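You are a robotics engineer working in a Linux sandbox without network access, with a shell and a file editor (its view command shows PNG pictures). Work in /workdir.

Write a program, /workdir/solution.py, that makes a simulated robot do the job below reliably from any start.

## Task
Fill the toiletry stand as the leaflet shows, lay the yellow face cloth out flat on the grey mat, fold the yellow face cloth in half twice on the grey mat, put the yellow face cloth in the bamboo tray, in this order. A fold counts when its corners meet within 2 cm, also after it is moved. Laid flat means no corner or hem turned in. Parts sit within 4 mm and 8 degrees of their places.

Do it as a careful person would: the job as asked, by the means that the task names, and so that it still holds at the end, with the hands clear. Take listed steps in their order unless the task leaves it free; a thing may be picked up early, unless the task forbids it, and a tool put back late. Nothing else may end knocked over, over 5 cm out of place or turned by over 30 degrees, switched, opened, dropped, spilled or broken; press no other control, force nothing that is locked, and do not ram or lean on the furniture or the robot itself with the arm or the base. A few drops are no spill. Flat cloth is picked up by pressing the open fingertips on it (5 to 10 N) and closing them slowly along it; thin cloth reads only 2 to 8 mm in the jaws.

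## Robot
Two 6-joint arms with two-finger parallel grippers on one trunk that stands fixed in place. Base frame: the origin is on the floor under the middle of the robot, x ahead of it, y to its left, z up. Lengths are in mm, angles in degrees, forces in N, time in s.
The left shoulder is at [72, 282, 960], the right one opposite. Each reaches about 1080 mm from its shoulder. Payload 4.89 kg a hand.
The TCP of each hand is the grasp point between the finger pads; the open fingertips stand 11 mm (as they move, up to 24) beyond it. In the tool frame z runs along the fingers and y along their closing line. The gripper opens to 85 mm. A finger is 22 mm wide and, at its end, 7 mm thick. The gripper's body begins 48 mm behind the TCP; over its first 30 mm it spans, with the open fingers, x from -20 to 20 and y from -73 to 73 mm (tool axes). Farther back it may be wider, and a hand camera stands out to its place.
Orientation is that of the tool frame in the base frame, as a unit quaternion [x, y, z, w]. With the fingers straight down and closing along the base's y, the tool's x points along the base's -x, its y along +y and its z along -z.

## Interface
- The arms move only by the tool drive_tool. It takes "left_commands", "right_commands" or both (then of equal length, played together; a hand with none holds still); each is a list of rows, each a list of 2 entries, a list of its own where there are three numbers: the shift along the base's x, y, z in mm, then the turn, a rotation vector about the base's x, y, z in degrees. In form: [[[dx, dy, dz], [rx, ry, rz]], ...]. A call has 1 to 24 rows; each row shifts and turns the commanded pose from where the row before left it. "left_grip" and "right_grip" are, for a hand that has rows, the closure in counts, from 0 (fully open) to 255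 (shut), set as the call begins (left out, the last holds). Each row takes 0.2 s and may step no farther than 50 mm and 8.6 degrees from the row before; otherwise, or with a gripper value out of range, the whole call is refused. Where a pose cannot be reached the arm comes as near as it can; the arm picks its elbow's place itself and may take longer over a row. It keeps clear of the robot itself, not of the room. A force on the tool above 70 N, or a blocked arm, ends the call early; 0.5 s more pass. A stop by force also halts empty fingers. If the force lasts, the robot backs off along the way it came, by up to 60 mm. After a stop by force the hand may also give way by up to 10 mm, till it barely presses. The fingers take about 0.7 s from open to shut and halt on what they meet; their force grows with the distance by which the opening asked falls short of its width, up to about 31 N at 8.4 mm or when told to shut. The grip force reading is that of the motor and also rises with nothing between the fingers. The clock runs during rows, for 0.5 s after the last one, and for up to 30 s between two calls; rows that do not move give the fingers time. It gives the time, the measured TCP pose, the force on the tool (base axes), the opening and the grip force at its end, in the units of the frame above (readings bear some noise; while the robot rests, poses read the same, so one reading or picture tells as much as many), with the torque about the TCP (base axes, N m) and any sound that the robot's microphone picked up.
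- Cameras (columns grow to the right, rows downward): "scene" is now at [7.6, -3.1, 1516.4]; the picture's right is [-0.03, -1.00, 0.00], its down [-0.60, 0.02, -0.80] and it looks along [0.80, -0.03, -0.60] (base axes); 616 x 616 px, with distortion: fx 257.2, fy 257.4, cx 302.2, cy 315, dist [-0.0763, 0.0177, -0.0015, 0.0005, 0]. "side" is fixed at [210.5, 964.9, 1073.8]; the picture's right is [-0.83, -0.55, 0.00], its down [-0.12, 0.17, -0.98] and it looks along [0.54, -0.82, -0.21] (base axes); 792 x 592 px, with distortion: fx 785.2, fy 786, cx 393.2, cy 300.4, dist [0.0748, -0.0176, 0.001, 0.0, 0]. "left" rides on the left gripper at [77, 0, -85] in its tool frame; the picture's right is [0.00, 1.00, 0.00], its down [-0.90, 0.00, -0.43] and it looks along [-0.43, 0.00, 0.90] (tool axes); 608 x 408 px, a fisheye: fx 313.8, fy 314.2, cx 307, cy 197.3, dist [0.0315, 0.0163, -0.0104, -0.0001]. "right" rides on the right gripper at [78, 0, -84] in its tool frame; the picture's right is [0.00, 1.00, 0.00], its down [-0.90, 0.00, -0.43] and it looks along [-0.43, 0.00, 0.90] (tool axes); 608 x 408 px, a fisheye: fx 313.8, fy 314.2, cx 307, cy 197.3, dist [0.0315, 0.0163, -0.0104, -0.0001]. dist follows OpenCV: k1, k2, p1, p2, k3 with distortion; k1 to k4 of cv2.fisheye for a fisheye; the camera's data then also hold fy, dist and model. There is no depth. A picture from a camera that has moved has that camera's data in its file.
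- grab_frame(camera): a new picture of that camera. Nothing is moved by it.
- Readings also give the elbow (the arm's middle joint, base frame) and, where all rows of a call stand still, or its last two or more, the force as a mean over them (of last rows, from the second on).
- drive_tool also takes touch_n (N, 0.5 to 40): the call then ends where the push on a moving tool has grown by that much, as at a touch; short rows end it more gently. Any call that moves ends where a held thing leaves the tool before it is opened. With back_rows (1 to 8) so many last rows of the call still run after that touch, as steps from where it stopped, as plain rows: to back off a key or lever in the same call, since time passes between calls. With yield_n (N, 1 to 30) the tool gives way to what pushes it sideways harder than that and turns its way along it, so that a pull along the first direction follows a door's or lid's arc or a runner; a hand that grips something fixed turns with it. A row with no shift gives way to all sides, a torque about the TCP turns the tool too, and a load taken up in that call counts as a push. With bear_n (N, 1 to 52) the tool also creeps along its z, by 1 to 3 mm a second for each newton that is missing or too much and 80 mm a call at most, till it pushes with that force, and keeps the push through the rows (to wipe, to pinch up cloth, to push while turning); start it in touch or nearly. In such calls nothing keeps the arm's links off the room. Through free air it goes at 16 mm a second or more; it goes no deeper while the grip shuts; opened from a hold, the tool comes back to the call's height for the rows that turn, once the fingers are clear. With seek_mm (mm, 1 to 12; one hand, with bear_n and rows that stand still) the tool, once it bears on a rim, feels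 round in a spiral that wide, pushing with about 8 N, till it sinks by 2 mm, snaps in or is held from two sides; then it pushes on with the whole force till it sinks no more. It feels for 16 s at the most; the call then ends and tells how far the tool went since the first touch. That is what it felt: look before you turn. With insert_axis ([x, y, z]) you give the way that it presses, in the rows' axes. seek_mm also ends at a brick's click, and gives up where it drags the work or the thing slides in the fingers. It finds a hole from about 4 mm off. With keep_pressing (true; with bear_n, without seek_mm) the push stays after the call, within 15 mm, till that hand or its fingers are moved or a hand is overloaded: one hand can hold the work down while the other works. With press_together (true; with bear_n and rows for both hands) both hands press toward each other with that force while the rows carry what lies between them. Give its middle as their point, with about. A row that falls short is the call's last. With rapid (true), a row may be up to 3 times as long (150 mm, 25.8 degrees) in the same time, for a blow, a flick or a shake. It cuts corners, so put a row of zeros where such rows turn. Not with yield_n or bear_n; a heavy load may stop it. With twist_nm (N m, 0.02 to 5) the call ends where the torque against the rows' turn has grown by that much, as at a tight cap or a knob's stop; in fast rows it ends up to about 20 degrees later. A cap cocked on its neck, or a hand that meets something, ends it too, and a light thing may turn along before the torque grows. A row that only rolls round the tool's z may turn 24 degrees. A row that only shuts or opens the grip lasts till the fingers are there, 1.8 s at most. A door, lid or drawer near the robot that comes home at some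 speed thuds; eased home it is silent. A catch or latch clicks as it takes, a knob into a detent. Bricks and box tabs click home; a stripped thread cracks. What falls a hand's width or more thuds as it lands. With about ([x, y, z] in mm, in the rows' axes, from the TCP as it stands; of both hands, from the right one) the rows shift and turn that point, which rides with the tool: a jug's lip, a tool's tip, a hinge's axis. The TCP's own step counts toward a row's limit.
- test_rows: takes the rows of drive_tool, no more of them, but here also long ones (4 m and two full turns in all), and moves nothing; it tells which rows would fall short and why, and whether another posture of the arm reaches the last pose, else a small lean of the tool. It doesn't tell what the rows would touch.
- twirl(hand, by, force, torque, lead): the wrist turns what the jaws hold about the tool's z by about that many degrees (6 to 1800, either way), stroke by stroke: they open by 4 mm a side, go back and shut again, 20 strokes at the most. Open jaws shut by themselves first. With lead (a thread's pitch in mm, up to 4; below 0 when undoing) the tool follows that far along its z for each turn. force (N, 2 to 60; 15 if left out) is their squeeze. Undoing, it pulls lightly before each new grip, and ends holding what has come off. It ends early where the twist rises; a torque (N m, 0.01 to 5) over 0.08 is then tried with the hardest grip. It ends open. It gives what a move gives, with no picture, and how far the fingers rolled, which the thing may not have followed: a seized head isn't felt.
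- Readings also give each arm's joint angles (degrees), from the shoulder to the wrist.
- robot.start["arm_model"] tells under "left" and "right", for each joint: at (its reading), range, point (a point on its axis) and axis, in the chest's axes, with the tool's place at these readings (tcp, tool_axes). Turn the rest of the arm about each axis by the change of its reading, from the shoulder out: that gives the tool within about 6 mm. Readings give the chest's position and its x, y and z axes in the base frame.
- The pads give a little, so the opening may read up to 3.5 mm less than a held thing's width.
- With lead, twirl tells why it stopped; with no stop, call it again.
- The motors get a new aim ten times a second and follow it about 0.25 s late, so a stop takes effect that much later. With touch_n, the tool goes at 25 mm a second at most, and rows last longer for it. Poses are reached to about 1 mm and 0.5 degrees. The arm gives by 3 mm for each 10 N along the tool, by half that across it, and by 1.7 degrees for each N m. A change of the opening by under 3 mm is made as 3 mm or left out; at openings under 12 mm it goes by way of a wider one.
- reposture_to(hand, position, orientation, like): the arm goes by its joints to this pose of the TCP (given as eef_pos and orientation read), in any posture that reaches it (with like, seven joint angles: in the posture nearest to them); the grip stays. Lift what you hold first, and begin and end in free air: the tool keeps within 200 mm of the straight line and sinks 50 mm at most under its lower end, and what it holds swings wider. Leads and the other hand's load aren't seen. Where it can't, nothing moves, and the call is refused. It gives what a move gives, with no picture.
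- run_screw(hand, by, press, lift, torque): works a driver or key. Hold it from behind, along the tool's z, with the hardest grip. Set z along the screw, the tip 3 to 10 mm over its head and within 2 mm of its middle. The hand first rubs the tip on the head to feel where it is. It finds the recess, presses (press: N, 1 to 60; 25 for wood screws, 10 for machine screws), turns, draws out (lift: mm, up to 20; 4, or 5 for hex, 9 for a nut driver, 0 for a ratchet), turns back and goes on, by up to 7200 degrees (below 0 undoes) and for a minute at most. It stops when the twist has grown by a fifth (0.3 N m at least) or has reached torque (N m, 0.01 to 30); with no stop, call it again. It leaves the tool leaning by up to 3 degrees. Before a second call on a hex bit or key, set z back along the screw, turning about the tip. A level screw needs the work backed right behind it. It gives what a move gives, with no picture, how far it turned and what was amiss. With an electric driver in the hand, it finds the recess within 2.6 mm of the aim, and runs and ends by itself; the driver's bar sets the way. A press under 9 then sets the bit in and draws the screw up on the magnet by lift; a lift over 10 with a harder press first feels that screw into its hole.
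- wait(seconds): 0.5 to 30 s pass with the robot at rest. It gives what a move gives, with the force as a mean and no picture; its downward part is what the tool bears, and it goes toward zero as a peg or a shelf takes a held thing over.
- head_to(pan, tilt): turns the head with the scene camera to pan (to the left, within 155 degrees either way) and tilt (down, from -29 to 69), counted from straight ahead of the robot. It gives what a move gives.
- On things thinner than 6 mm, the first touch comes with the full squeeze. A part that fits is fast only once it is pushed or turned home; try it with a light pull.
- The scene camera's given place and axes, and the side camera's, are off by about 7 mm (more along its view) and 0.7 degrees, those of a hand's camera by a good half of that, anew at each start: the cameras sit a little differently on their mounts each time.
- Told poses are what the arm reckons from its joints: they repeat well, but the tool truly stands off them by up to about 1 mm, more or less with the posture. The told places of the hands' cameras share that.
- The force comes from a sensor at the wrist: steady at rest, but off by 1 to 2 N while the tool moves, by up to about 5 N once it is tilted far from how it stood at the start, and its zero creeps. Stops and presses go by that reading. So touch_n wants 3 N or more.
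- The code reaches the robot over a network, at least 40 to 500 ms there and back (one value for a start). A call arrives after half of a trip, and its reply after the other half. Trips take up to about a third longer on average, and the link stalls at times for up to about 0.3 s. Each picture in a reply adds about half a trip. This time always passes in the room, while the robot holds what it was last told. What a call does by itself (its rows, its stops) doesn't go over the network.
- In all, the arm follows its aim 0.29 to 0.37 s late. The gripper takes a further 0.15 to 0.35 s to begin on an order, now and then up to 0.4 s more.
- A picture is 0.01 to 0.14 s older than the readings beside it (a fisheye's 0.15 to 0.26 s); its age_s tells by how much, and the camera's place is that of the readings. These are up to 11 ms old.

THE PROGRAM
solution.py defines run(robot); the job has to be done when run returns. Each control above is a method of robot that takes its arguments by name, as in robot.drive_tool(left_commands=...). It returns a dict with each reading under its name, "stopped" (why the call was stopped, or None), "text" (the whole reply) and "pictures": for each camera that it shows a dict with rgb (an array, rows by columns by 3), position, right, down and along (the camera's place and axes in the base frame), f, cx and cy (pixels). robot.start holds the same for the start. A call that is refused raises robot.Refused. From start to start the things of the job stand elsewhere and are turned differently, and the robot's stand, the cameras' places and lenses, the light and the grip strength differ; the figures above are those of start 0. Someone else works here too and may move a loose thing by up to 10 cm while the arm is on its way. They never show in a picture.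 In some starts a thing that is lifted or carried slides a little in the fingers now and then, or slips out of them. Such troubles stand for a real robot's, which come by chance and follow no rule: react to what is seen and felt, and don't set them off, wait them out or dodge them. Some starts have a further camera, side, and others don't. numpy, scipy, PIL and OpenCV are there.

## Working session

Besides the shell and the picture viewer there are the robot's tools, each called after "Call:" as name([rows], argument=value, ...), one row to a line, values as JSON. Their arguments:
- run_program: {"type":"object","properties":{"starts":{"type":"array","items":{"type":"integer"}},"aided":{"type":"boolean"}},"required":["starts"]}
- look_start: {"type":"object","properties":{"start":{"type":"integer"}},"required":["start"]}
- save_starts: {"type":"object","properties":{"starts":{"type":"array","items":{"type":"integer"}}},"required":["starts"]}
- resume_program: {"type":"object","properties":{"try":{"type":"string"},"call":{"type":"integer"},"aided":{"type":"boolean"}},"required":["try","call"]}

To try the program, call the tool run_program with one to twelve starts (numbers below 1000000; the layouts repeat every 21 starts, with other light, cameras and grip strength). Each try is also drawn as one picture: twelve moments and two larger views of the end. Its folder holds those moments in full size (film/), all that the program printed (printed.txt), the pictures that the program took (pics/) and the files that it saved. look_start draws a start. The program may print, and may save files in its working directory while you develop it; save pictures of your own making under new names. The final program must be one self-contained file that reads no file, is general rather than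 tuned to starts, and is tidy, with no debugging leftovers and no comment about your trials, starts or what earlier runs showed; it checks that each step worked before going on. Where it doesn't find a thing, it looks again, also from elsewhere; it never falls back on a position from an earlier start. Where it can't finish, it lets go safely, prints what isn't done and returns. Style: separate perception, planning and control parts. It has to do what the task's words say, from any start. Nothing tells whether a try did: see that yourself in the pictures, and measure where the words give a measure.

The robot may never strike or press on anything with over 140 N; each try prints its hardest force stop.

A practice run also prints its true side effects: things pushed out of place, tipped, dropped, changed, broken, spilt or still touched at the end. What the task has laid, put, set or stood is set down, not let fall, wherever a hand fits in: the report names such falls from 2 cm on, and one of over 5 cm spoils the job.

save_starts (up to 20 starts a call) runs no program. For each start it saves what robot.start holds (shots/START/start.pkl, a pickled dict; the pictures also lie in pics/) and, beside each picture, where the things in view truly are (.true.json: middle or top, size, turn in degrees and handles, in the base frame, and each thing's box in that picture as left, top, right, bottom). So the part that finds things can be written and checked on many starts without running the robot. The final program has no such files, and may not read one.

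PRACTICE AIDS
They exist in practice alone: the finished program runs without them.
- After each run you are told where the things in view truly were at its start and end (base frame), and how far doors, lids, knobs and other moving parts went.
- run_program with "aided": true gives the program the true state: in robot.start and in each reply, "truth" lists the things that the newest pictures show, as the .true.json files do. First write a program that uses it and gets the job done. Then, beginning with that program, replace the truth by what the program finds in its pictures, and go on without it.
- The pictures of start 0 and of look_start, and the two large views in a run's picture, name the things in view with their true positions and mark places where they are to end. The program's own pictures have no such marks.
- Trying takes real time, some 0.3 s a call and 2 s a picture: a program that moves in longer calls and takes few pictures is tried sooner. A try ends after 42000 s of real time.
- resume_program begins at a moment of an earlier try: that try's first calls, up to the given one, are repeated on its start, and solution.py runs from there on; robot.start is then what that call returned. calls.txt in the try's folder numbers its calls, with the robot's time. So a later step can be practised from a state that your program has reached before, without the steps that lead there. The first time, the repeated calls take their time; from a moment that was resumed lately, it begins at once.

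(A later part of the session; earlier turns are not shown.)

```bash
cd /workdir/dev; ls; wc -l src/*; cat src/10_base.py src/15_things.py
```

```text
__pycache__
bench.py
build.py
cl.py
cl0.py
crop.py
cs.py
cs2.py
cs3.py
cv.py
draw.py
ed.py
f1.py
f2.py
gaps.py
lg.sh
lib0.py
mont.py
names.py
pn.py
pu.py
pv.py
queue.txt
res.py
rr.sh
seq.py
sl.py
sol.py
sp.py
spy.py
src
src_bak1
src_bak2
src_bak3
src_bak4
stages.py
t1.py
t2.py
t3.py
t4.py
t5.py
t6.py
t7.py
t8.py
t9.py
t_cal.py
t_cal2.py
t_cal3.py
t_cloth0.py
t_col.py
t_edge.py
t_parts.py
tail_cloth.py
tail_data.py
tail_drop.py
tail_loop.py
tail_r.py
tail_stand.py
tail_x.py
tail_y.py
tail_z.py
tops.py
tv.py
var.py
  213 src/10_base.py
  105 src/15_things.py
  278 src/20_view.py
  231 src/22_parts.py
  122 src/24_cloth.py
   50 src/26_judge.py
  148 src/30_plan_parts.py
  254 src/32_plan_cloth.py
   94 src/40_control.py
   55 src/50_job.py
  193 src/52_stand.py
  266 src/54_cloth.py
   29 src/60_run.py
 2038 total
"""Fill the toiletry stand, then spread the face cloth, fold it twice and put it in the tray.

Lengths are in mm, angles in degrees and forces in N, all in the robot's base frame.
The parts of this file: geometry, what is known of the things, perception, planning, control, the job.
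"""
from dataclasses import dataclass, replace
from functools import cached_property
from itertools import chain, combinations, product

import cv2
import numpy as np
from scipy.ndimage import gaussian_filter1d, map_coordinates, maximum_filter1d, minimum_filter1d
from scipy.optimize import least_squares
from scipy.spatial.transform import Rotation


class Trouble(Exception):
    """The job cannot go on."""


# ======================================================================================================
# Geometry
# ======================================================================================================

HANDS = ("left", "right")
SIDE = {"left": 1, "right": -1}
OTHER = {"left": "right", "right": "left"}
FINGERS_DOWN = Rotation.from_quat([0, 1, 0, 0])
UP = np.array([0.0, 0.0, 1.0])
SQUARE_NORMALS = np.array([[1, 0], [0, 1], [-1, 0], [0, -1]])
norm = np.linalg.norm


def unit(vector):
    vector = np.asarray(vector, float)
    return vector / np.maximum(norm(vector, axis=-1, keepdims=True), 1e-9)


def heading(angle):
    angle = np.radians(angle)
    return np.stack([np.cos(angle), np.sin(angle)], -1)


def bearing(vector):
    return float(np.degrees(np.arctan2(vector[1], vector[0])))


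def wrap(angle, period=360.0):
    return (angle + period / 2) % period - period / 2


def cross(a, b):
    return a[..., 0] * b[..., 1] - a[..., 1] * b[..., 0]


def left_of(vector):
    return np.stack([-vector[..., 1], vector[..., 0]], -1)


def at_height(xy, z):
    """Points of the plan, lifted to a height."""
    xy = np.asarray(xy, float)[..., :2]
    return np.concatenate([xy, np.broadcast_to(z, xy.shape[:-1])[..., None]], -1)


def line_through(points):
    middle = points.mean(0)
    return middle, np.linalg.svd(points - middle, full_matrices=False)[2][0]


def crossing(line, other):
    (point, direction), (other_point, other_direction) = line, other
    return point + direction * cross(other_point - point, other_direction) / cross(direction, other_direction)


def tilting(lean):
    return Rotation.from_rotvec([lean[1], -lean[0], 0], degrees=True)


class Pose:
    """A hand's TCP. From fingers down and closing along y, it turns by yaw and then leans:
    the lean is a vector in the plan that says where the fingers point and by how many degrees."""

    def __init__(self, pos, yaw=0.0, lean=(0.0, 0.0)):
        self.pos, self.yaw, self.lean = np.array(pos, float), float(yaw), np.array(lean, float)

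    @classmethod
    def from_reading(cls, pos, quaternion, yaw_near):
        rotation = Rotation.from_quat(quaternion)
        along = rotation.as_matrix()[:, 2]
        lean = unit(along[:2]) * np.degrees(np.arccos(np.clip(-along[2], -1, 1)))
        yaw = (tilting(lean).inv() * rotation * FINGERS_DOWN.inv()).as_rotvec(degrees=True)[2]
        return cls(pos, yaw_near + wrap(yaw - yaw_near), lean)

    @cached_property
    def rotation(self):
        return tilting(self.lean) * Rotation.from_euler("z", self.yaw, degrees=True) * FINGERS_DOWN

    @cached_property
    def axes(self):
        return self.rotation.as_matrix()

    def to_base(self, points):
        return self.pos + np.asarray(points, float) @ self.axes.T

    def to_tool(self, points):
        return (np.asarray(points, float) - self.pos) @ self.axes

    def moved(self, shift):
        return Pose(self.pos + shift, self.yaw, self.lean)

    def up(self, rise):
        return self.moved([0, 0, rise])

    def at(self, pos):
        return Pose(pos, self.yaw, self.lean)

    def turned(self, turn):
        return Pose.from_reading(self.pos, (turn * self.rotation).as_quat(), self.yaw)

    def toward(self, other, share):
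        return Pose(self.pos + share * (other.pos - self.pos), self.yaw + share * (other.yaw - self.yaw),
                    self.lean + share * (other.lean - self.lean))


@dataclass(frozen=True)
class Rect:
    """A level rectangle: its middle, the bearing of its length, its length and width, its height."""
    centre: np.ndarray
    yaw: float
    size: np.ndarray
    z: float

    @property
    def axes(self):
        return heading(np.array([self.yaw, self.yaw + 90]))

    def to_base(self, local):
        return self.centre + np.asarray(local, float) @ self.axes

    def to_local(self, points):
        return (np.asarray(points, float)[..., :2] - self.centre) @ self.axes.T

    def outside_by(self, points):
        """How far points lie beyond the nearest side; negative inside."""
        return (np.abs(self.to_local(points)) - self.size / 2).max(-1)

    @property
    def corners(self):
        return self.to_base(np.array([[1, 1], [-1, 1], [-1, -1], [1, -1]]) * self.size / 2)

    def rim(self, count, share=0.9):
        """Points along the four sides, and the outward normals there."""
        run = np.linspace(-share, share, count)[:, None]
        normals = np.repeat(SQUARE_NORMALS, count, axis=0)
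        points = (normals + np.tile(run, (4, 1)) * left_of(normals)) * self.size / 2
        return self.to_base(points), normals @ self.axes


def enclosing_rect(points, z, yaw_near=0.0):
    """The smallest rectangle round the points, with its first axis within 45 degrees of yaw_near."""
    centre, size, yaw = cv2.minAreaRect(np.asarray(points, np.float32))
    if abs(wrap(yaw - yaw_near, 180)) > 45:
        size = size[::-1]
    return Rect(np.array(centre), yaw_near + wrap(yaw - yaw_near, 90), np.array(size), z)


# ------------------------------------------------------------------------------------------------------
# The arms and hands
# ------------------------------------------------------------------------------------------------------

ARM_BASE = {hand: np.array([60.0, 420.0 * SIDE[hand], 960.0]) for hand in HANDS}
TOOL_LENGTH, WRIST_OFFSET, WRIST_LINK, LONGEST_SPAN = 242.0, 134.0, 100.0, 810.0
FULL_OPENING = 85.0
CAMERA_PLACE = (77.0, 0.0, -85.0)
YAW_RANGE = 155.0


def wrist_span(hand, pose):
    """The distance from shoulder to wrist that a pose needs."""
    along = pose.axes[:, 2]
    wrist = pose.pos - TOOL_LENGTH * along - ARM_BASE[hand]
    offset = np.degrees(np.arcsin(min(1.0, WRIST_OFFSET / norm(wrist[:2]))))
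    outward = heading(bearing(wrist) + SIDE[hand] * offset)
    wrist = wrist - WRIST_LINK * unit(np.cross(along, at_height(left_of(outward), 0)))
    return float(np.hypot(wrist[:2] @ outward, wrist[2]))


def outward_from(hand, point):
    return unit(np.asarray(point)[:2] - ARM_BASE[hand][:2])


def yaw_is_possible(hand, point, yaw):
    return abs(yaw - bearing(outward_from(hand, point))) <= YAW_RANGE


def within_reach(hand, pose):
    """The pose, leaning away from the robot by as much more as the arm needs to get there."""
    if wrist_span(hand, pose) <= LONGEST_SPAN:
        return pose
    outward, low, high = outward_from(hand, pose.pos), 0.0, 50.0
    for _ in range(9):
        middle = (low + high) / 2
        if wrist_span(hand, Pose(pose.pos, pose.yaw, pose.lean + middle * outward)) <= LONGEST_SPAN:
            high = middle
        else:
            low = middle
    return Pose(pose.pos, pose.yaw, pose.lean + high * outward)


def tip_length(opening):
    """How far the fingertips stand beyond the TCP."""
    return float(np.interp(opening, [0, 30, 50, 70, FULL_OPENING], [24, 23.5, 21, 16.5, 11]))


# ======================================================================================================
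# What is known of the things
# ======================================================================================================

USUAL_TABLE_HEIGHT = 740.0   # where the survey begins; it measures the true height
MAT_THICKNESS = 3.0
STAND_SIZE, STAND_HEIGHT, HOLE_DEPTH = np.array([318.0, 72.0]), 22.0, 16.0
TRAY_SIZE, TRAY_HEIGHT, TRAY_FLOOR, TRAY_WALL = np.array([195.0, 195.0]), 26.0, 6.0, 7.0
CLOTH_SIDE, CLOTH_THICKNESS = 283.0, 5.0

# Log red/green, log blue/green and log lightness, each counted from the table's.
COLOURS = {"table": (0.0, 0.0, -0.1), "mat": (-0.08, 0.16, -0.6), "walnut": (0.38, -0.33, -1.15),
           "bamboo": (0.16, -0.33, -0.3), "blue": (-0.35, 0.42, -1.0), "orange": (0.45, -0.65, -0.55),
           "purple": (0.24, 0.62, -0.65), "green": (-0.46, -0.40, -0.7), "white": (-0.04, 0.12, -0.15),
           "pink": (0.25, 0.17, -0.2)}
COLOUR_WEIGHTS = np.array([1, 1, 0.2])
CLOTH_YELLOWNESS = 0.48


@dataclass(frozen=True)
class Part:
    """A round part of the toiletry set."""
    name: str
    colour: str
    profile: tuple     # (height, radius) pairs of the coloured body
    hole: float        # its place along the stand, from the middle toward the mug's end
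    seat: float        # how high its foot is above the table when it is in its place
    sinks: float       # how deep it then sits in its hole
    tip_height: float  # how high above its foot the fingertips take it
    cap: tuple = ()    # (height, radius) pairs of a white cap

    @property
    def radius(self):
        return max(radius for _, radius in self.profile)

    @property
    def height(self):
        return max(height for height, _ in self.profile + self.cap)


SEAT = STAND_HEIGHT - HOLE_DEPTH
BOTTLE, CAP = ((0, 14), (3, 15), (59, 15), (63.3, 13.5), (69.7, 9.5)), ((69.7, 9.5), (84.5, 9.4))
MUG = Part("mug", "blue", ((0, 25), (6, 25.3), (75.3, 25.3)), 121.5, SEAT, HOLE_DEPTH, 22)
LOTION = Part("lotion bottle", "orange", BOTTLE, 59.5, SEAT, HOLE_DEPTH, 22, CAP)
SHOWER_GEL = Part("shower gel bottle", "purple", BOTTLE, 5.5, SEAT, HOLE_DEPTH, 22, CAP)
SHAMPOO = Part("shampoo bottle", "green", BOTTLE, -48.5, SEAT, HOLE_DEPTH, 22, CAP)
DISH = Part("soap dish", "white", ((0, 21), (20, 21.5), (20, 29), (33, 29)), -114.5, SEAT, HOLE_DEPTH, 19)
SOAP = Part("soap", "pink", ((0, 22), (17, 22.5), (21, 19.5)), DISH.hole, SEAT + 25.5, 7.5, 7)
LEAFLET_ORDER = (MUG, LOTION, SHOWER_GEL, SHAMPOO, DISH, SOAP)
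STAND_PARTS = LEAFLET_ORDER[:-1]


@dataclass(frozen=True)
class Body:
    """A part somewhere in the room: the middle of its foot, the way its axis points, and how much of
    its height is hidden in a hole."""
    part: Part
    foot: np.ndarray
    axis: np.ndarray
    hidden: float = 0.0

    @property
    def solids(self):
        """Points on the coloured body and, if there is one, on the cap."""
        across = unit(np.cross(self.axis, [0.6, 0.8, 0.1]))
        ring = heading(np.arange(0, 360, 12)) @ [across, np.cross(self.axis, across)]
        return [np.concatenate([self.foot + max(height, self.hidden) * self.axis + radius * ring
                                for height, radius in profile])
                for profile in (self.part.profile, self.part.cap) if profile]

    @property
    def middle(self):
        return self.foot + self.axis * self.part.height / 2

    @property
    def top(self):
        return max(solid[:, 2].max() for solid in self.solids)

    @property
    def tilt(self):
        return float(np.degrees(np.arccos(np.clip(self.axis[2], -1, 1))))

    def moved(self, shift):
        return replace(self, foot=self.foot + shift)

    def carried(self, old, new):
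        """Where it is after the hand that holds it went from one pose to another."""
        return Body(self.part, new.to_base(old.to_tool(self.foot)), new.axes @ old.axes.T @ self.axis)

    def distance_to(self, points):
        along = (points - self.middle) @ self.axis
        across = norm(points - self.middle - along[:, None] * self.axis, axis=1)
        return np.hypot(np.maximum(across - self.part.radius, 0), np.maximum(np.abs(along) - self.part.height / 2, 0))


def standing(part, xy, z):
    return Body(part, at_height(xy, z), UP)


def seated(part, stand):
    """The part in its place in the stand."""
    foot = at_height(stand.to_base([part.hole, 0]), stand.z - STAND_HEIGHT + part.seat)
    return Body(part, foot, UP, max(0.0, STAND_HEIGHT - part.seat))
```

```bash
cd /workdir/dev; cat src/32_plan_cloth.py src/54_cloth.py
```

```text
# ------------------------------------------------------------------------------------------------------
# Spreading, folding and carrying the cloth
# ------------------------------------------------------------------------------------------------------

SHUT_TIPS = 23.0
FROM_SIDE, FROM_HEM = 16.0, 20.0    # where a corner is pinched
OVERHANG = 38.0                     # how far the folded cloth's corner is pushed over the table's edge


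@dataclass(frozen=True)
class Pinch:
    """Poses just over the cloth for one hand or both and how wide the fingers begin; then the openings by
    which they gather the cloth, and how the hands advance with each of these."""
    poses: dict
    opening: float = 42.0
    gathering: tuple = (16.0,)
    advance: tuple = (0.0, 0.0, 0.0)


@dataclass(frozen=True)
class Surroundings:
    """The mat, the table's edge, and what the hands have to keep clear of."""
    mat: Rect
    edge: Edge
    bodies: list
    boxes: list

    def allows(self, hand, pose, opening):
        fingertips = pose.to_base([[0, side * opening / 2, SHUT_TIPS] for side in (1, -1)])
        return (self.edge.overhang(fingertips).max() < -10 and yaw_is_possible(hand, pose.pos, pose.yaw)
                and wrist_span(hand, pose) <= LONGEST_SPAN + 1
                and all(clearance(pose, share * opening, self.bodies, self.boxes) > 0 for share in (1, 0.5, 0)))


def tips_of(pose):
    return pose.to_base([0, 0, SHUT_TIPS])


def tips_at(hand, xy, z, yaw, lean=(0.0, 0.0)):
    """A pose within reach that has the shut fingertips at a point."""
    tips = at_height(xy, z)
    pose = Pose(tips, yaw, lean)
    pose = within_reach(hand, pose.moved(tips - tips_of(pose)))
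    return pose.moved(tips - tips_of(pose))


def level_pinch(hand, xy, z, yaw):
    """Like tips_at, but it leans sideways first to gain reach, which leaves both fingertips at one height."""
    sideways = heading(yaw) * np.sign(heading(yaw) @ outward_from(hand, xy))
    poses = [tips_at(hand, xy, z, yaw, lean * sideways) for lean in range(0, 19, 2)]
    return min(poses, key=lambda pose: slant_of(pose) + norm(pose.lean) / 10)


def slant_of(pose):
    """By how many degrees the closing line is off the level."""
    return float(np.degrees(np.arcsin(abs(pose.axes[2, 1]))))


def plan_tip_pinch(hand, tip, around, liked_yaw):
    """A pinch at a tip: across one of its hems if it looks like a true corner, else along its middle; or None."""
    grips = [(tip.pos + FROM_HEM * tip.inward, tip.inward)]
    if tip.flaw < 1.1:
        grips = [(tip.apex + FROM_SIDE * along + FROM_HEM * across, across) for along, across in (tip.edges, tip.edges[::-1])]
    poses = [level_pinch(hand, place, around.mat.z + 11, yaw)
             for place, across in grips for yaw in yaws_closing_along(across, liked_yaw)]
    poses = [pose for pose in poses if around.allows(hand, pose, Pinch.opening)]
    if not poses:
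        return None
    return Pinch({hand: min(poses, key=lambda pose: abs(pose.yaw - liked_yaw) + 15 * slant_of(pose))})


def plan_first_tip(cloth, around, shunned):
    """The tip by which the right hand is to lift the cloth, and its pinch; or None."""
    def cost(tip):
        return tip.flaw + norm(tip.pos - around.mat.centre) / 150 + 2 * sum(norm(tip.pos - at) < 55 for at in shunned)

    for tip in sorted(cloth.tips, key=cost):
        pinch = plan_tip_pinch("right", tip, around, 0)
        if pinch:
            return tip, pinch
    return None


def plan_middle_pinch(cloth, around):
    """A pinch of either hand well inside the cloth, to fetch it from where its tips cannot be had; or None."""
    places = sorted(((cloth.centre + point) / 2 for point in cloth.outline[::40]), key=lambda xy: norm(xy - around.mat.centre))
    for place, yaw in product([cloth.centre] + places, (0, 45, -45, 90)):
        hand = "left" if place[1] > 0 else "right"
        pose = level_pinch(hand, place, around.mat.z + 11, yaw)
        if cloth.depth_at(place) > Pinch.opening / 2 and around.allows(hand, pose, Pinch.opening):
            return Pinch({hand: pose})
    return None


def plan_unfurling(pose, tip, mat, tray):
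    """The right hand's way to let the cloth hang from one tip, and its way to lay it across the mat,
    which ends short of the tray."""
    start, way, top = tips_of(pose)[:2], heading(-105), mat.centre + [-10, 120]
    yaw = pose.yaw + wrap(bearing(way) - bearing(-tip.inward))
    if not yaw_is_possible("right", top, yaw):
        yaw = wrap(yaw, 180)
    hanging = [tips_at("right", start + share * (top - start), mat.z + height, pose.yaw + share * (yaw - pose.yaw))
               for share, height in ((0.05, 240), (0.3, 400), (1, 384))]
    end = 350 - np.clip(20 - tray.outside_by(top + 350 * way), 0, 60)
    laying = [tips_at("right", top + run * way, mat.z + height, yaw) for run, height in ((90, 254), (230, 114), (end, 54))]
    return hanging, laying


def plan_second_tip(cloth, held, around):
    """A pinch of the left hand at the side of a cloth that the right hand holds at one end, or None."""
    if not cloth.tips:
        return None
    tail = max(cloth.tips, key=lambda tip: norm(tip.pos - held))
    sides = [tip for tip in cloth.tips if tip is not tail and 0.7 < norm(tip.pos - held) / CLOTH_SIDE < 1.23]
    for tip in sorted(sides, key=lambda tip: 15 * tip.flaw - abs(cross(unit(tail.pos - held), tip.pos - held))):
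        pinch = plan_tip_pinch("left", tip, around, 150 if tip.pos[0] > around.mat.centre[0] else 0)
        if pinch:
            return pinch
    return None


def plan_hem_pinch(left, right, inward, around):
    """A pinch across a hem by both hands, at the corners that end it; or None."""
    along, poses = unit(left - right), {}
    for hand, corner in (("left", left), ("right", right)):
        place = corner - SIDE[hand] * FROM_SIDE * along + FROM_HEM * inward
        options = [level_pinch(hand, place, around.mat.z + 9, yaw) for yaw in yaws_closing_along(inward, 90)]
        poses[hand] = next((pose for pose in options if around.allows(hand, pose, Pinch.opening)), None)
    return Pinch(poses) if all(poses.values()) else None


def plan_corner_pair(cloth, around, shunned):
    """A pinch at the two tips that most likely are neighbouring corners, or None."""
    options = []
    for pair in combinations(cloth.tips, 2):
        left, right = sorted(pair, key=lambda tip: -tip.pos[1])
        span, skew = norm(left.apex - right.apex), abs(bearing(left.apex - right.apex) - 90)
        inward = left_of(unit(left.apex - right.apex))
        inward *= np.sign(inward @ (left.inward + right.inward))
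        cost = (left.flaw + right.flaw + abs(span - CLOTH_SIDE) / 25 + cloth.bow(left, right) / 15 + 0.5 * inward[0]
                + 1.2 * sum(norm(tip.pos - at) < 55 for tip in pair for at in shunned))
        pinch = cost < 6 and skew < 55 and plan_hem_pinch(left.apex, right.apex, inward, around)
        if pinch:
            options.append((cost + skew / 60 + sum(map(slant_of, pinch.poses.values())) / 15, pinch))
    return min(options, key=lambda option: option[0])[1] if options else None


def plan_close_look(corner, inward, z):
    """A hand's pose that has its camera straight over a corner of the cloth."""
    pose = Pose(at_height(corner, z + 155), bearing(inward), -10 * inward)
    return pose.moved(pose.pos - pose.to_base(CAMERA_PLACE))


def plan_stretching(poses, mat, away):
    """The ways of both hands, as far apart as they are, to let the cloth hang and to lay it on the mat:
    away from the robot, or toward it."""
    left, right = (tips_of(poses[hand])[:2] for hand in HANDS)
    span, turn, start = norm(left - right), wrap(90 - bearing(left - right)), mat.to_local((left + right) / 2)

    def way(stations):
        return {hand: [tips_at(hand, mat.to_base([x, y]) + SIDE[hand] * span / 2 * heading(90 - turn * (1 - share)),
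                               mat.z + height, np.clip(poses[hand].yaw + share * turn, -135, 135))
                       for x, y, height, share in stations] for hand in HANDS}

    if away:
        hanging = [(*start, 90, 0), (*(start + [-120, 0]) / 2, 220, 0.5), (-150, 0, 310, 1), (-202, 0, 294, 1)]
        laying = [(-202, 0, 244, 1), (-132, 0, 224, 1), (48, 0, 64, 1), (98, 0, 21, 1), (113, 0, 16, 1)]
    else:
        hanging = [(*start, 94, 0), (*(start + [-60, 0]) / 2, 214, 0.5), (-80, -30, 344, 1), (105, -45, 344, 1)]
        laying = [(95, -45, 294, 1), (5, -40, 204, 1), (-100, -15, 74, 1), (-130, 0, 28, 1)]
    return way(hanging), way(laying)


def fold_way(hand, pose, goal, z, arc):
    """A hand's way from where it pinched to a goal. The arc gives the share of the way, the fingertips' height
    over z and how far the fingers point back toward the crease."""
    start = tips_of(pose)[:2]
    return [tips_at(hand, start + share * (goal - start), z + height, pose.yaw, lean * unit(start - goal))
            for share, height, lean in arc]


def plan_first_fold(cloth, around):
    """The pinch of the far corners, and both hands' ways that lay them on the near ones; or None.
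    They go a little to the right, since the second fold takes the inner layer farther than the outer one."""
    far_left, near_left, near_right, far_right = cloth.corners
    inward = unit(near_left + near_right - far_left - far_right)
    pinch = plan_hem_pinch(far_left, far_right, inward, around)
    if pinch is None:
        return None
    leftward = unit(near_left - near_right)
    goals = {"left": near_left - 59 * inward - (FROM_SIDE + 3) * leftward,
             "right": near_right - 59 * inward + (FROM_SIDE - 9) * leftward}
    arc = ((0.05, 29, 0), (0.2, 69, 0), (0.5, 99, 10), (0.8, 76, 25), (0.95, 44, 30), (1, 26, 30))
    return pinch, {hand: fold_way(hand, pinch.poses[hand], goals[hand], around.mat.z, arc) for hand in HANDS}


def plan_second_fold(cloth, around):
    """The left hand's pinch of both layers at the left end, and its way that lays it on the right end; or None.
    The hand advances as it closes, so that the inner finger stays put and does not drag the upper layer."""
    far_left, near_left, near_right, far_right = cloth.corners
    start, end = 0.65 * near_left + 0.35 * far_left, 0.65 * near_right + 0.35 * far_right
    way = unit(end - start)
    pose = tips_at("left", start + 19 * way, around.mat.z + 11, yaws_closing_along(way, 0)[0], 9 * way)
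    if not around.allows("left", pose, 50):
        return None
    arc = ((0.16, 30, -6), (0.2, 70, 0), (0.5, 105, 10), (0.8, 80, 24), (0.95, 45, 30), (1, 21, 30))
    return (Pinch({"left": pose}, 50, (38.7, 27.3, 16), at_height(7.3 * way, 0)),
            {"left": fold_way("left", pose, end - 40 * way + 2 * left_of(way), around.mat.z, arc)})


def plan_push(quarter, around):
    """The right hand's way, with the open fingertips behind the first crease, that pushes and turns the folded
    cloth till its loose corner points over the table's edge. The corners begin with that one.
    The fingers lean over the crease, so that it cannot roll up along them."""
    edge, mat, middle = around.edge, around.mat, quarter.mean(0)
    crease = (quarter[1] + quarter[2]) / 2
    turn = wrap(bearing(edge.inward) - bearing(middle - quarter[0]))
    ahead = bearing(-left_of(quarter[2] - quarter[1]))
    run = min(0.0, edge.overhang(middle) + norm(middle - quarter[0]) - OVERHANG)
    way = heading(np.clip(wrap(ahead + turn * 0.65 - bearing(edge.inward)), -50, 50) + bearing(edge.inward))
    shift = run * way / (way @ edge.inward)
    poses = []
    for share, gap in ((0, 25), (0, 6), (0.25, 6), (0.5, 6), (0.75, 6), (1, 6)):
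        yaw = ahead + share * turn
        pose = tips_at("right", middle + share * shift + (norm(crease - middle) + gap) * heading(yaw), mat.z + 7, yaw,
                       22 * heading(yaw))
        poses.append(pose.moved((SHUT_TIPS - tip_length(FULL_OPENING)) * pose.axes[:, 2]))
    return poses


def plan_edge_grip(quarter, around):
    """The right hand's pose with one finger under the loose corner and one over it; None unless it overhangs enough."""
    corner, inward = quarter[0], unit(quarter[2] - quarter[0])
    overhang = around.edge.overhang(corner)
    if overhang < OVERHANG - 7:
        return None
    place = corner + min(40, overhang + 2) * inward + 5 * left_of(inward)
    return tips_at("right", place, around.mat.z + 6, yaws_closing_along(inward, -90)[0], 60 * inward)


def plan_carry(grip, tray, mat):
    """The right hand's way to lift the folded cloth by a corner, and its way to lay it along the tray's diagonal."""
    start, inward, length = tips_of(grip)[:2], unit(grip.lean), 170.0
    lifting = [tips_at("right", start + run * inward, mat.z + height, grip.yaw, grip.lean)
               for run, height in ((3, 39), (25, 90), (76, 158), (94, length + 55))]
    turn = wrap(tray.yaw + 25 - bearing(inward), 90) + 20
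    inward, floor = heading(bearing(inward) + turn), tray.z - TRAY_HEIGHT + TRAY_FLOOR
    middle = tray.centre + 7 * left_of(inward)
    laying = [tips_at("right", middle + run * inward, floor + height, grip.yaw + turn, lean * inward)
              for run, height, lean in ((65, length + 55, 60), (65, 156, 60), (35, 128, 60), (-7, 82, 60),
                                        (-43, 41, 50), (-55, 24, 40))]
    return {"right": lifting}, {"right": laying}


class ClothJob:
    """Spreads the cloth on the mat, folds it twice and lays it in the tray."""

    MOST_STEPS = 80
    ALLOWED_GAPS = (17.0, 20.0)      # between a fold's corners as the camera shows them: at first, and at the most
    PRESS = 7.0
    EMPTY, FOUR_LAYERS = 1.5, 7.0    # the least that the jaws read with one layer and with four

    def __init__(self, place, bodies, stand):
        self.place, self.arms, self.mat = place, place.arms, place.mat
        self.bodies, self.stand, self.tray = bodies, stand, None
        self.safe_height, self.allowed_gap = place.table_z + 170, self.ALLOWED_GAPS[0]
        self.shunned, self.stretchings = [], 0    # places not to pinch again at once; stretchings in a row

    @property
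    def around(self):
        return Surroundings(self.mat, self.place.edge, self.bodies, [self.stand] + walls_of(self.tray))

    def run(self):
        """Look at the cloth and do the step that is due, till it lies folded in the tray."""
        self.locate_tray()
        folds = 0
        for step in range(self.MOST_STEPS):
            self.allowed_gap = np.interp(step, [0, self.MOST_STEPS / 2], self.ALLOWED_GAPS)
            cloth = self.locate_cloth(layers=2 ** folds)
            if folds == 2 and self.is_folded_twice(cloth, -self.mat.axes.sum(0)):
                if self.take_to_tray(cloth):
                    return
                folds = 0
            elif folds and self.is_folded_once(cloth):
                folds = 1 + self.fold(cloth, plan_second_fold(cloth, self.around), 30)
            elif judge_flat(cloth, self.mat):
                self.shunned, self.stretchings = [], 0
                folds = int(self.fold(cloth, plan_first_fold(cloth, self.around), 25))
            else:
                folds = 0
                self.spread(cloth)
        raise Trouble("the cloth does not stay flat or folded")

    # Looking

    def aside(self, hand):
        return self.place.above_mat(-200, 430 * SIDE[hand], 300)

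    def stand_aside(self, hands):
        for hand in hands:
            if norm(self.arms.pose(hand).pos - self.aside(hand).pos) > 20:
                self.arms.travel({hand: self.aside(hand)}, self.safe_height)

    def view_from(self, hand, pose):
        """A picture from a pose, with the other hand out of the way."""
        self.arms.travel({hand: pose, OTHER[hand]: self.aside(OTHER[hand])}, self.safe_height, FULL_OPENING)
        return self.arms.look(hand)

    def locate_tray(self):
        for lookout in ((-60, -330, 360), (-120, -300, 300), (-40, -420, 360), (0, -240, 360), (-120, -450, 300)):
            view = self.view_from("right", self.place.above_mat(*lookout))
            self.tray = find_tray(view, self.place.region(0, -350, (700, 700)))
            if self.tray:
                return
        raise Trouble("the tray is not to be seen")

    def over_mat(self):
        return self.place.above_mat(-110, 10, 375, 0, (6, 0))

    def locate_cloth(self, layers):
        """The cloth: on the mat, or else wherever it lies."""
        z = self.mat.z + CLOTH_THICKNESS * (layers - 0.4)
        cloth = find_cloth(self.view_from("left", self.over_mat()), z)
        if cloth and cloth.is_whole and self.mat.outside_by(cloth.centre) < 0:
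            return cloth
        for lookout in ((40, -330, 330), (-170, -330, 360), (40, -100, 360), (-40, -520, 360), (-170, 100, 360)):
            cloth = cloth or find_cloth(self.view_from("right", self.place.above_mat(*lookout)), z)
        if cloth is None:
            raise Trouble("the cloth is not to be seen")
        for _ in range(3):
            hand = "left" if cloth.centre[1] > 0 else "right"
            cloth = find_cloth(self.view_from(hand, Pose(at_height(cloth.centre - [70, 0], z + 330))), z) or cloth
            if cloth.is_whole:
                break
        return cloth

    def gap_at(self, hand, cloth, direction):
        """How far apart the layers end at the corner that lies farthest in a direction, seen from close above."""
        corner, after, _, before = cloth.corners_from(direction)
        inward = unit(unit(after - corner) + unit(before - corner))
        return find_corner_gap(self.view_from(hand, plan_close_look(corner, inward, cloth.z)), corner, inward, cloth.z)

    def is_folded_once(self, cloth):
        return judge_folded(cloth, 2, 1) and all(
            self.gap_at(hand, cloth, [-1, SIDE[hand]] @ self.mat.axes) <= self.ALLOWED_GAPS[1] for hand in HANDS)

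    def is_folded_twice(self, cloth, toward_loose_corner):
        return judge_folded(cloth, 2, 2) and self.gap_at("right", cloth, toward_loose_corner) <= self.allowed_gap

    # Handling

    def holding(self, hands):
        return [hand for hand in hands if self.EMPTY < self.arms.opening(hand) < 30]

    def pinch(self, pinch, cloth):
        """Press the open fingertips on the cloth and close them along it. Says whether all hold cloth."""
        hands = list(pinch.poses)
        self.stand_aside([hand for hand in HANDS if hand not in hands + self.holding(HANDS)])
        stopped = self.arms.travel({hand: pose.up(45) for hand, pose in pinch.poses.items()}, self.safe_height, pinch.opening)
        if stopped or not judge_unmoved(self.arms.look(hands[0]), cloth):
            return False
        if self.arms.move({hand: [pose] for hand, pose in pinch.poses.items()}, step=5, touch_n=self.PRESS) == "fell short":
            return False
        for _ in range(4):
            self.arms.bear(hands, self.PRESS)
            if all(self.arms.force(hand)[2] > 0.6 * self.PRESS for hand in hands):
                break
        for opening in pinch.gathering:
            self.arms.move({hand: [self.arms.pose(hand).moved(pinch.advance)] for hand in hands},
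                           dict.fromkeys(hands, opening), settle=1, bear_n=self.PRESS)
        self.arms.set_opening(hands, 0)
        self.arms.move({hand: [self.arms.pose(hand).up(14)] for hand in hands}, step=7, settle=1)
        return self.holding(hands) == hands

    def lead(self, ways, step=22):
        """Move hands that hold the cloth. Says whether they got there and still hold it."""
        return not self.arms.move(ways, step=step, settle=1) and self.holding(ways) == list(ways)

    def release(self, hands, opening=40):
        """Open the fingers and draw them out of the cloth, backward along their length and up."""
        self.arms.set_opening(hands, opening)
        ways = {}
        for hand in hands:
            pose = self.arms.pose(hand)
            back = at_height(-pose.axes[:2, 2], 0)
            ways[hand] = [pose.moved(30 * back).up(25), pose.moved(60 * back).up(120)]
        self.arms.move(ways, step=20)

    def give_up_hold(self):
        """Let go of the cloth; if it hangs from a hand or is held beside the mat, first lay it on the mat."""
        hands = self.holding(HANDS)
        places = [tips_of(self.arms.pose(hand)) for hand in hands]
        if any(place[2] > self.mat.z + 70 or self.mat.outside_by(place) > 0 for place in places):
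            hand = hands[-1]
            self.release([OTHER[hand]])
            self.stand_aside([OTHER[hand]])
            pose = self.arms.pose(hand)
            way = [self.place.above_mat(x, SIDE[hand] * y, height, pose.yaw) for x, y, height in ((50, -40, 400), (-100, 100, 55))]
            self.arms.go(hand, pose.at(at_height(pose.pos, self.mat.z + 400)), *way, step=25)
            self.release([hand])
        else:
            self.release(HANDS)

    # The steps

    def spread(self, cloth):
        """Lift the cloth and lay it on the mat flatter than it was: by two corners if they show, else by a tip."""
        pinch = plan_corner_pair(cloth, self.around, self.shunned) if self.stretchings < 3 else None
        tip, tip_pinch = plan_first_tip(cloth, self.around, self.shunned) or (None, None)
        self.stretchings = self.stretchings + 1 if pinch else 0
        if pinch:
            done = self.pinch(pinch, cloth) and self.stretch(away=True)
        elif tip:
            pinch = tip_pinch
            done = self.pinch(pinch, cloth) and self.unfurl(tip)
        else:
            pinch = plan_middle_pinch(cloth, self.around)
            if pinch is None:
                raise Trouble("the cloth lies where the hands cannot pinch it")
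            done = self.pinch(pinch, cloth) and self.lead({hand: [pose.up(100)] for hand, pose in pinch.poses.items()})
        if done:
            self.shunned = [tips_of(self.arms.pose(hand))[:2] for hand in self.holding(HANDS)]
        else:
            self.shunned = self.shunned[-4:] + [tips_of(pose)[:2] for pose in pinch.poses.values()]
        self.give_up_hold()

    def stretch(self, away):
        """Let the cloth hang between both hands and lay it on the mat."""
        def poses():
            return {hand: self.arms.pose(hand) for hand in HANDS}

        if not self.lead(plan_stretching(poses(), self.mat, away)[0], 30):
            return False
        slack = CLOTH_SIDE - 2 * FROM_SIDE + 6 - norm(tips_of(poses()["left"]) - tips_of(poses()["right"]))
        if slack > 0:
            apart = {hand: [pose.moved([0, SIDE[hand] * slack / 2, 0])] for hand, pose in poses().items()}
            self.arms.move(apart, step=1.5, touch_n=3)
        return self.lead(plan_stretching(poses(), self.mat, away)[1], 25)

    def unfurl(self, tip):
        """Draw the cloth out across the mat by one tip; then take it by a second one too, and stretch it."""
        hanging, laying = plan_unfurling(self.arms.pose("right"), tip, self.mat, self.tray)
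        if not (self.lead({"right": hanging}, 35) and self.lead({"right": laying}, 25)):
            return False
        self.arms.travel({"left": self.over_mat()}, self.safe_height, FULL_OPENING)
        cloth = find_cloth(self.arms.look("left"), self.mat.z + 3)
        pinch = cloth and plan_second_tip(cloth, self.arms.pose("right").pos[:2], self.around)
        return pinch is None or self.pinch(pinch, cloth) and self.stretch(away=False)

    def fold(self, cloth, plan, opening):
        """Carry a fold out and open the fingers so far. Says whether they took the cloth all the way."""
        if plan is None:
            self.spread(cloth)
            return False
        pinch, ways = plan
        if not (self.pinch(pinch, cloth) and self.lead(ways, 20)):
            self.give_up_hold()
            return False
        self.release(list(ways), opening)
        return True

    def push(self, way):
        """Set the open fingertips down behind the folded cloth and push it over the mat."""
        self.stand_aside(["left"])
        self.arms.travel({"right": way[0].up(42)}, self.safe_height, FULL_OPENING)
        if not self.arms.go("right", way[0].up(1), step=4, touch_n=4):
            self.arms.go("right", *way, step=7, settle=1)
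        pose = self.arms.pose("right")
        pose = pose.moved(at_height(12 * heading(pose.yaw), 3))
        self.arms.go("right", pose, pose.up(60), step=20)

    def grip_at_edge(self, grip):
        """Take the overhanging corner from above and below. Says whether the jaws hold all four layers."""
        before = grip.moved(at_height(-70 * unit(grip.lean), 0))
        self.arms.travel({"right": before}, self.safe_height, 78)
        if not self.arms.go("right", grip, step=5, touch_n=6, settle=1):
            self.arms.set_opening(["right"], 0)
            if self.FOUR_LAYERS < self.arms.opening("right") < 30:
                return True
            self.arms.set_opening(["right"], 78)
        self.arms.go("right", before, step=10)
        return False

    def pick_folded(self, cloth):
        """Push the corner where all layers end over the table's edge, and take it there. Gives the grip, or None."""
        quarter = cloth.corners_from(-self.mat.axes.sum(0))
        for _ in range(5):
            way = plan_push(quarter, self.around)
            if plan_edge_grip(quarter, self.around) is None:
                self.push(way)
            self.locate_tray()
            view = self.view_from("right", Pose(way[-1].pos + at_height(-70 * heading(way[-1].yaw), 217)))
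            cloth = find_cloth(view, self.mat.z + 10)
            if not (cloth and judge_folded(cloth, 2, 2)):
                return None
            quarter = cloth.corners_from(-heading(way[-1].yaw + 45))
            grip = plan_edge_grip(quarter, self.around)
            if grip and self.grip_at_edge(grip):
                return grip
        return None

    def take_to_tray(self, cloth):
        """Lay the folded cloth in the tray. Says whether it lies in there, still folded."""
        grip = self.pick_folded(cloth)
        if grip is None:
            return False
        lifting, laying = plan_carry(grip, self.tray, self.mat)
        if not (self.lead(lifting, 20) and self.lead(laying, 16)):
            self.give_up_hold()
            return False
        self.arms.set_opening(["right"], 36)
        pose = self.arms.pose("right")
        back = pose.moved(-50 * pose.axes[:, 2])
        self.arms.go("right", back, back.up(80), step=12)
        self.locate_tray()
        view = self.view_from("right", Pose(at_height(self.tray.centre - [50, 0], self.tray.z + 185)))
        cloth = find_cloth(view, self.tray.z - 5)
        return bool(cloth and self.tray.outside_by(cloth.outline).max() < 0 and self.is_folded_twice(cloth, -pose.lean))
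```

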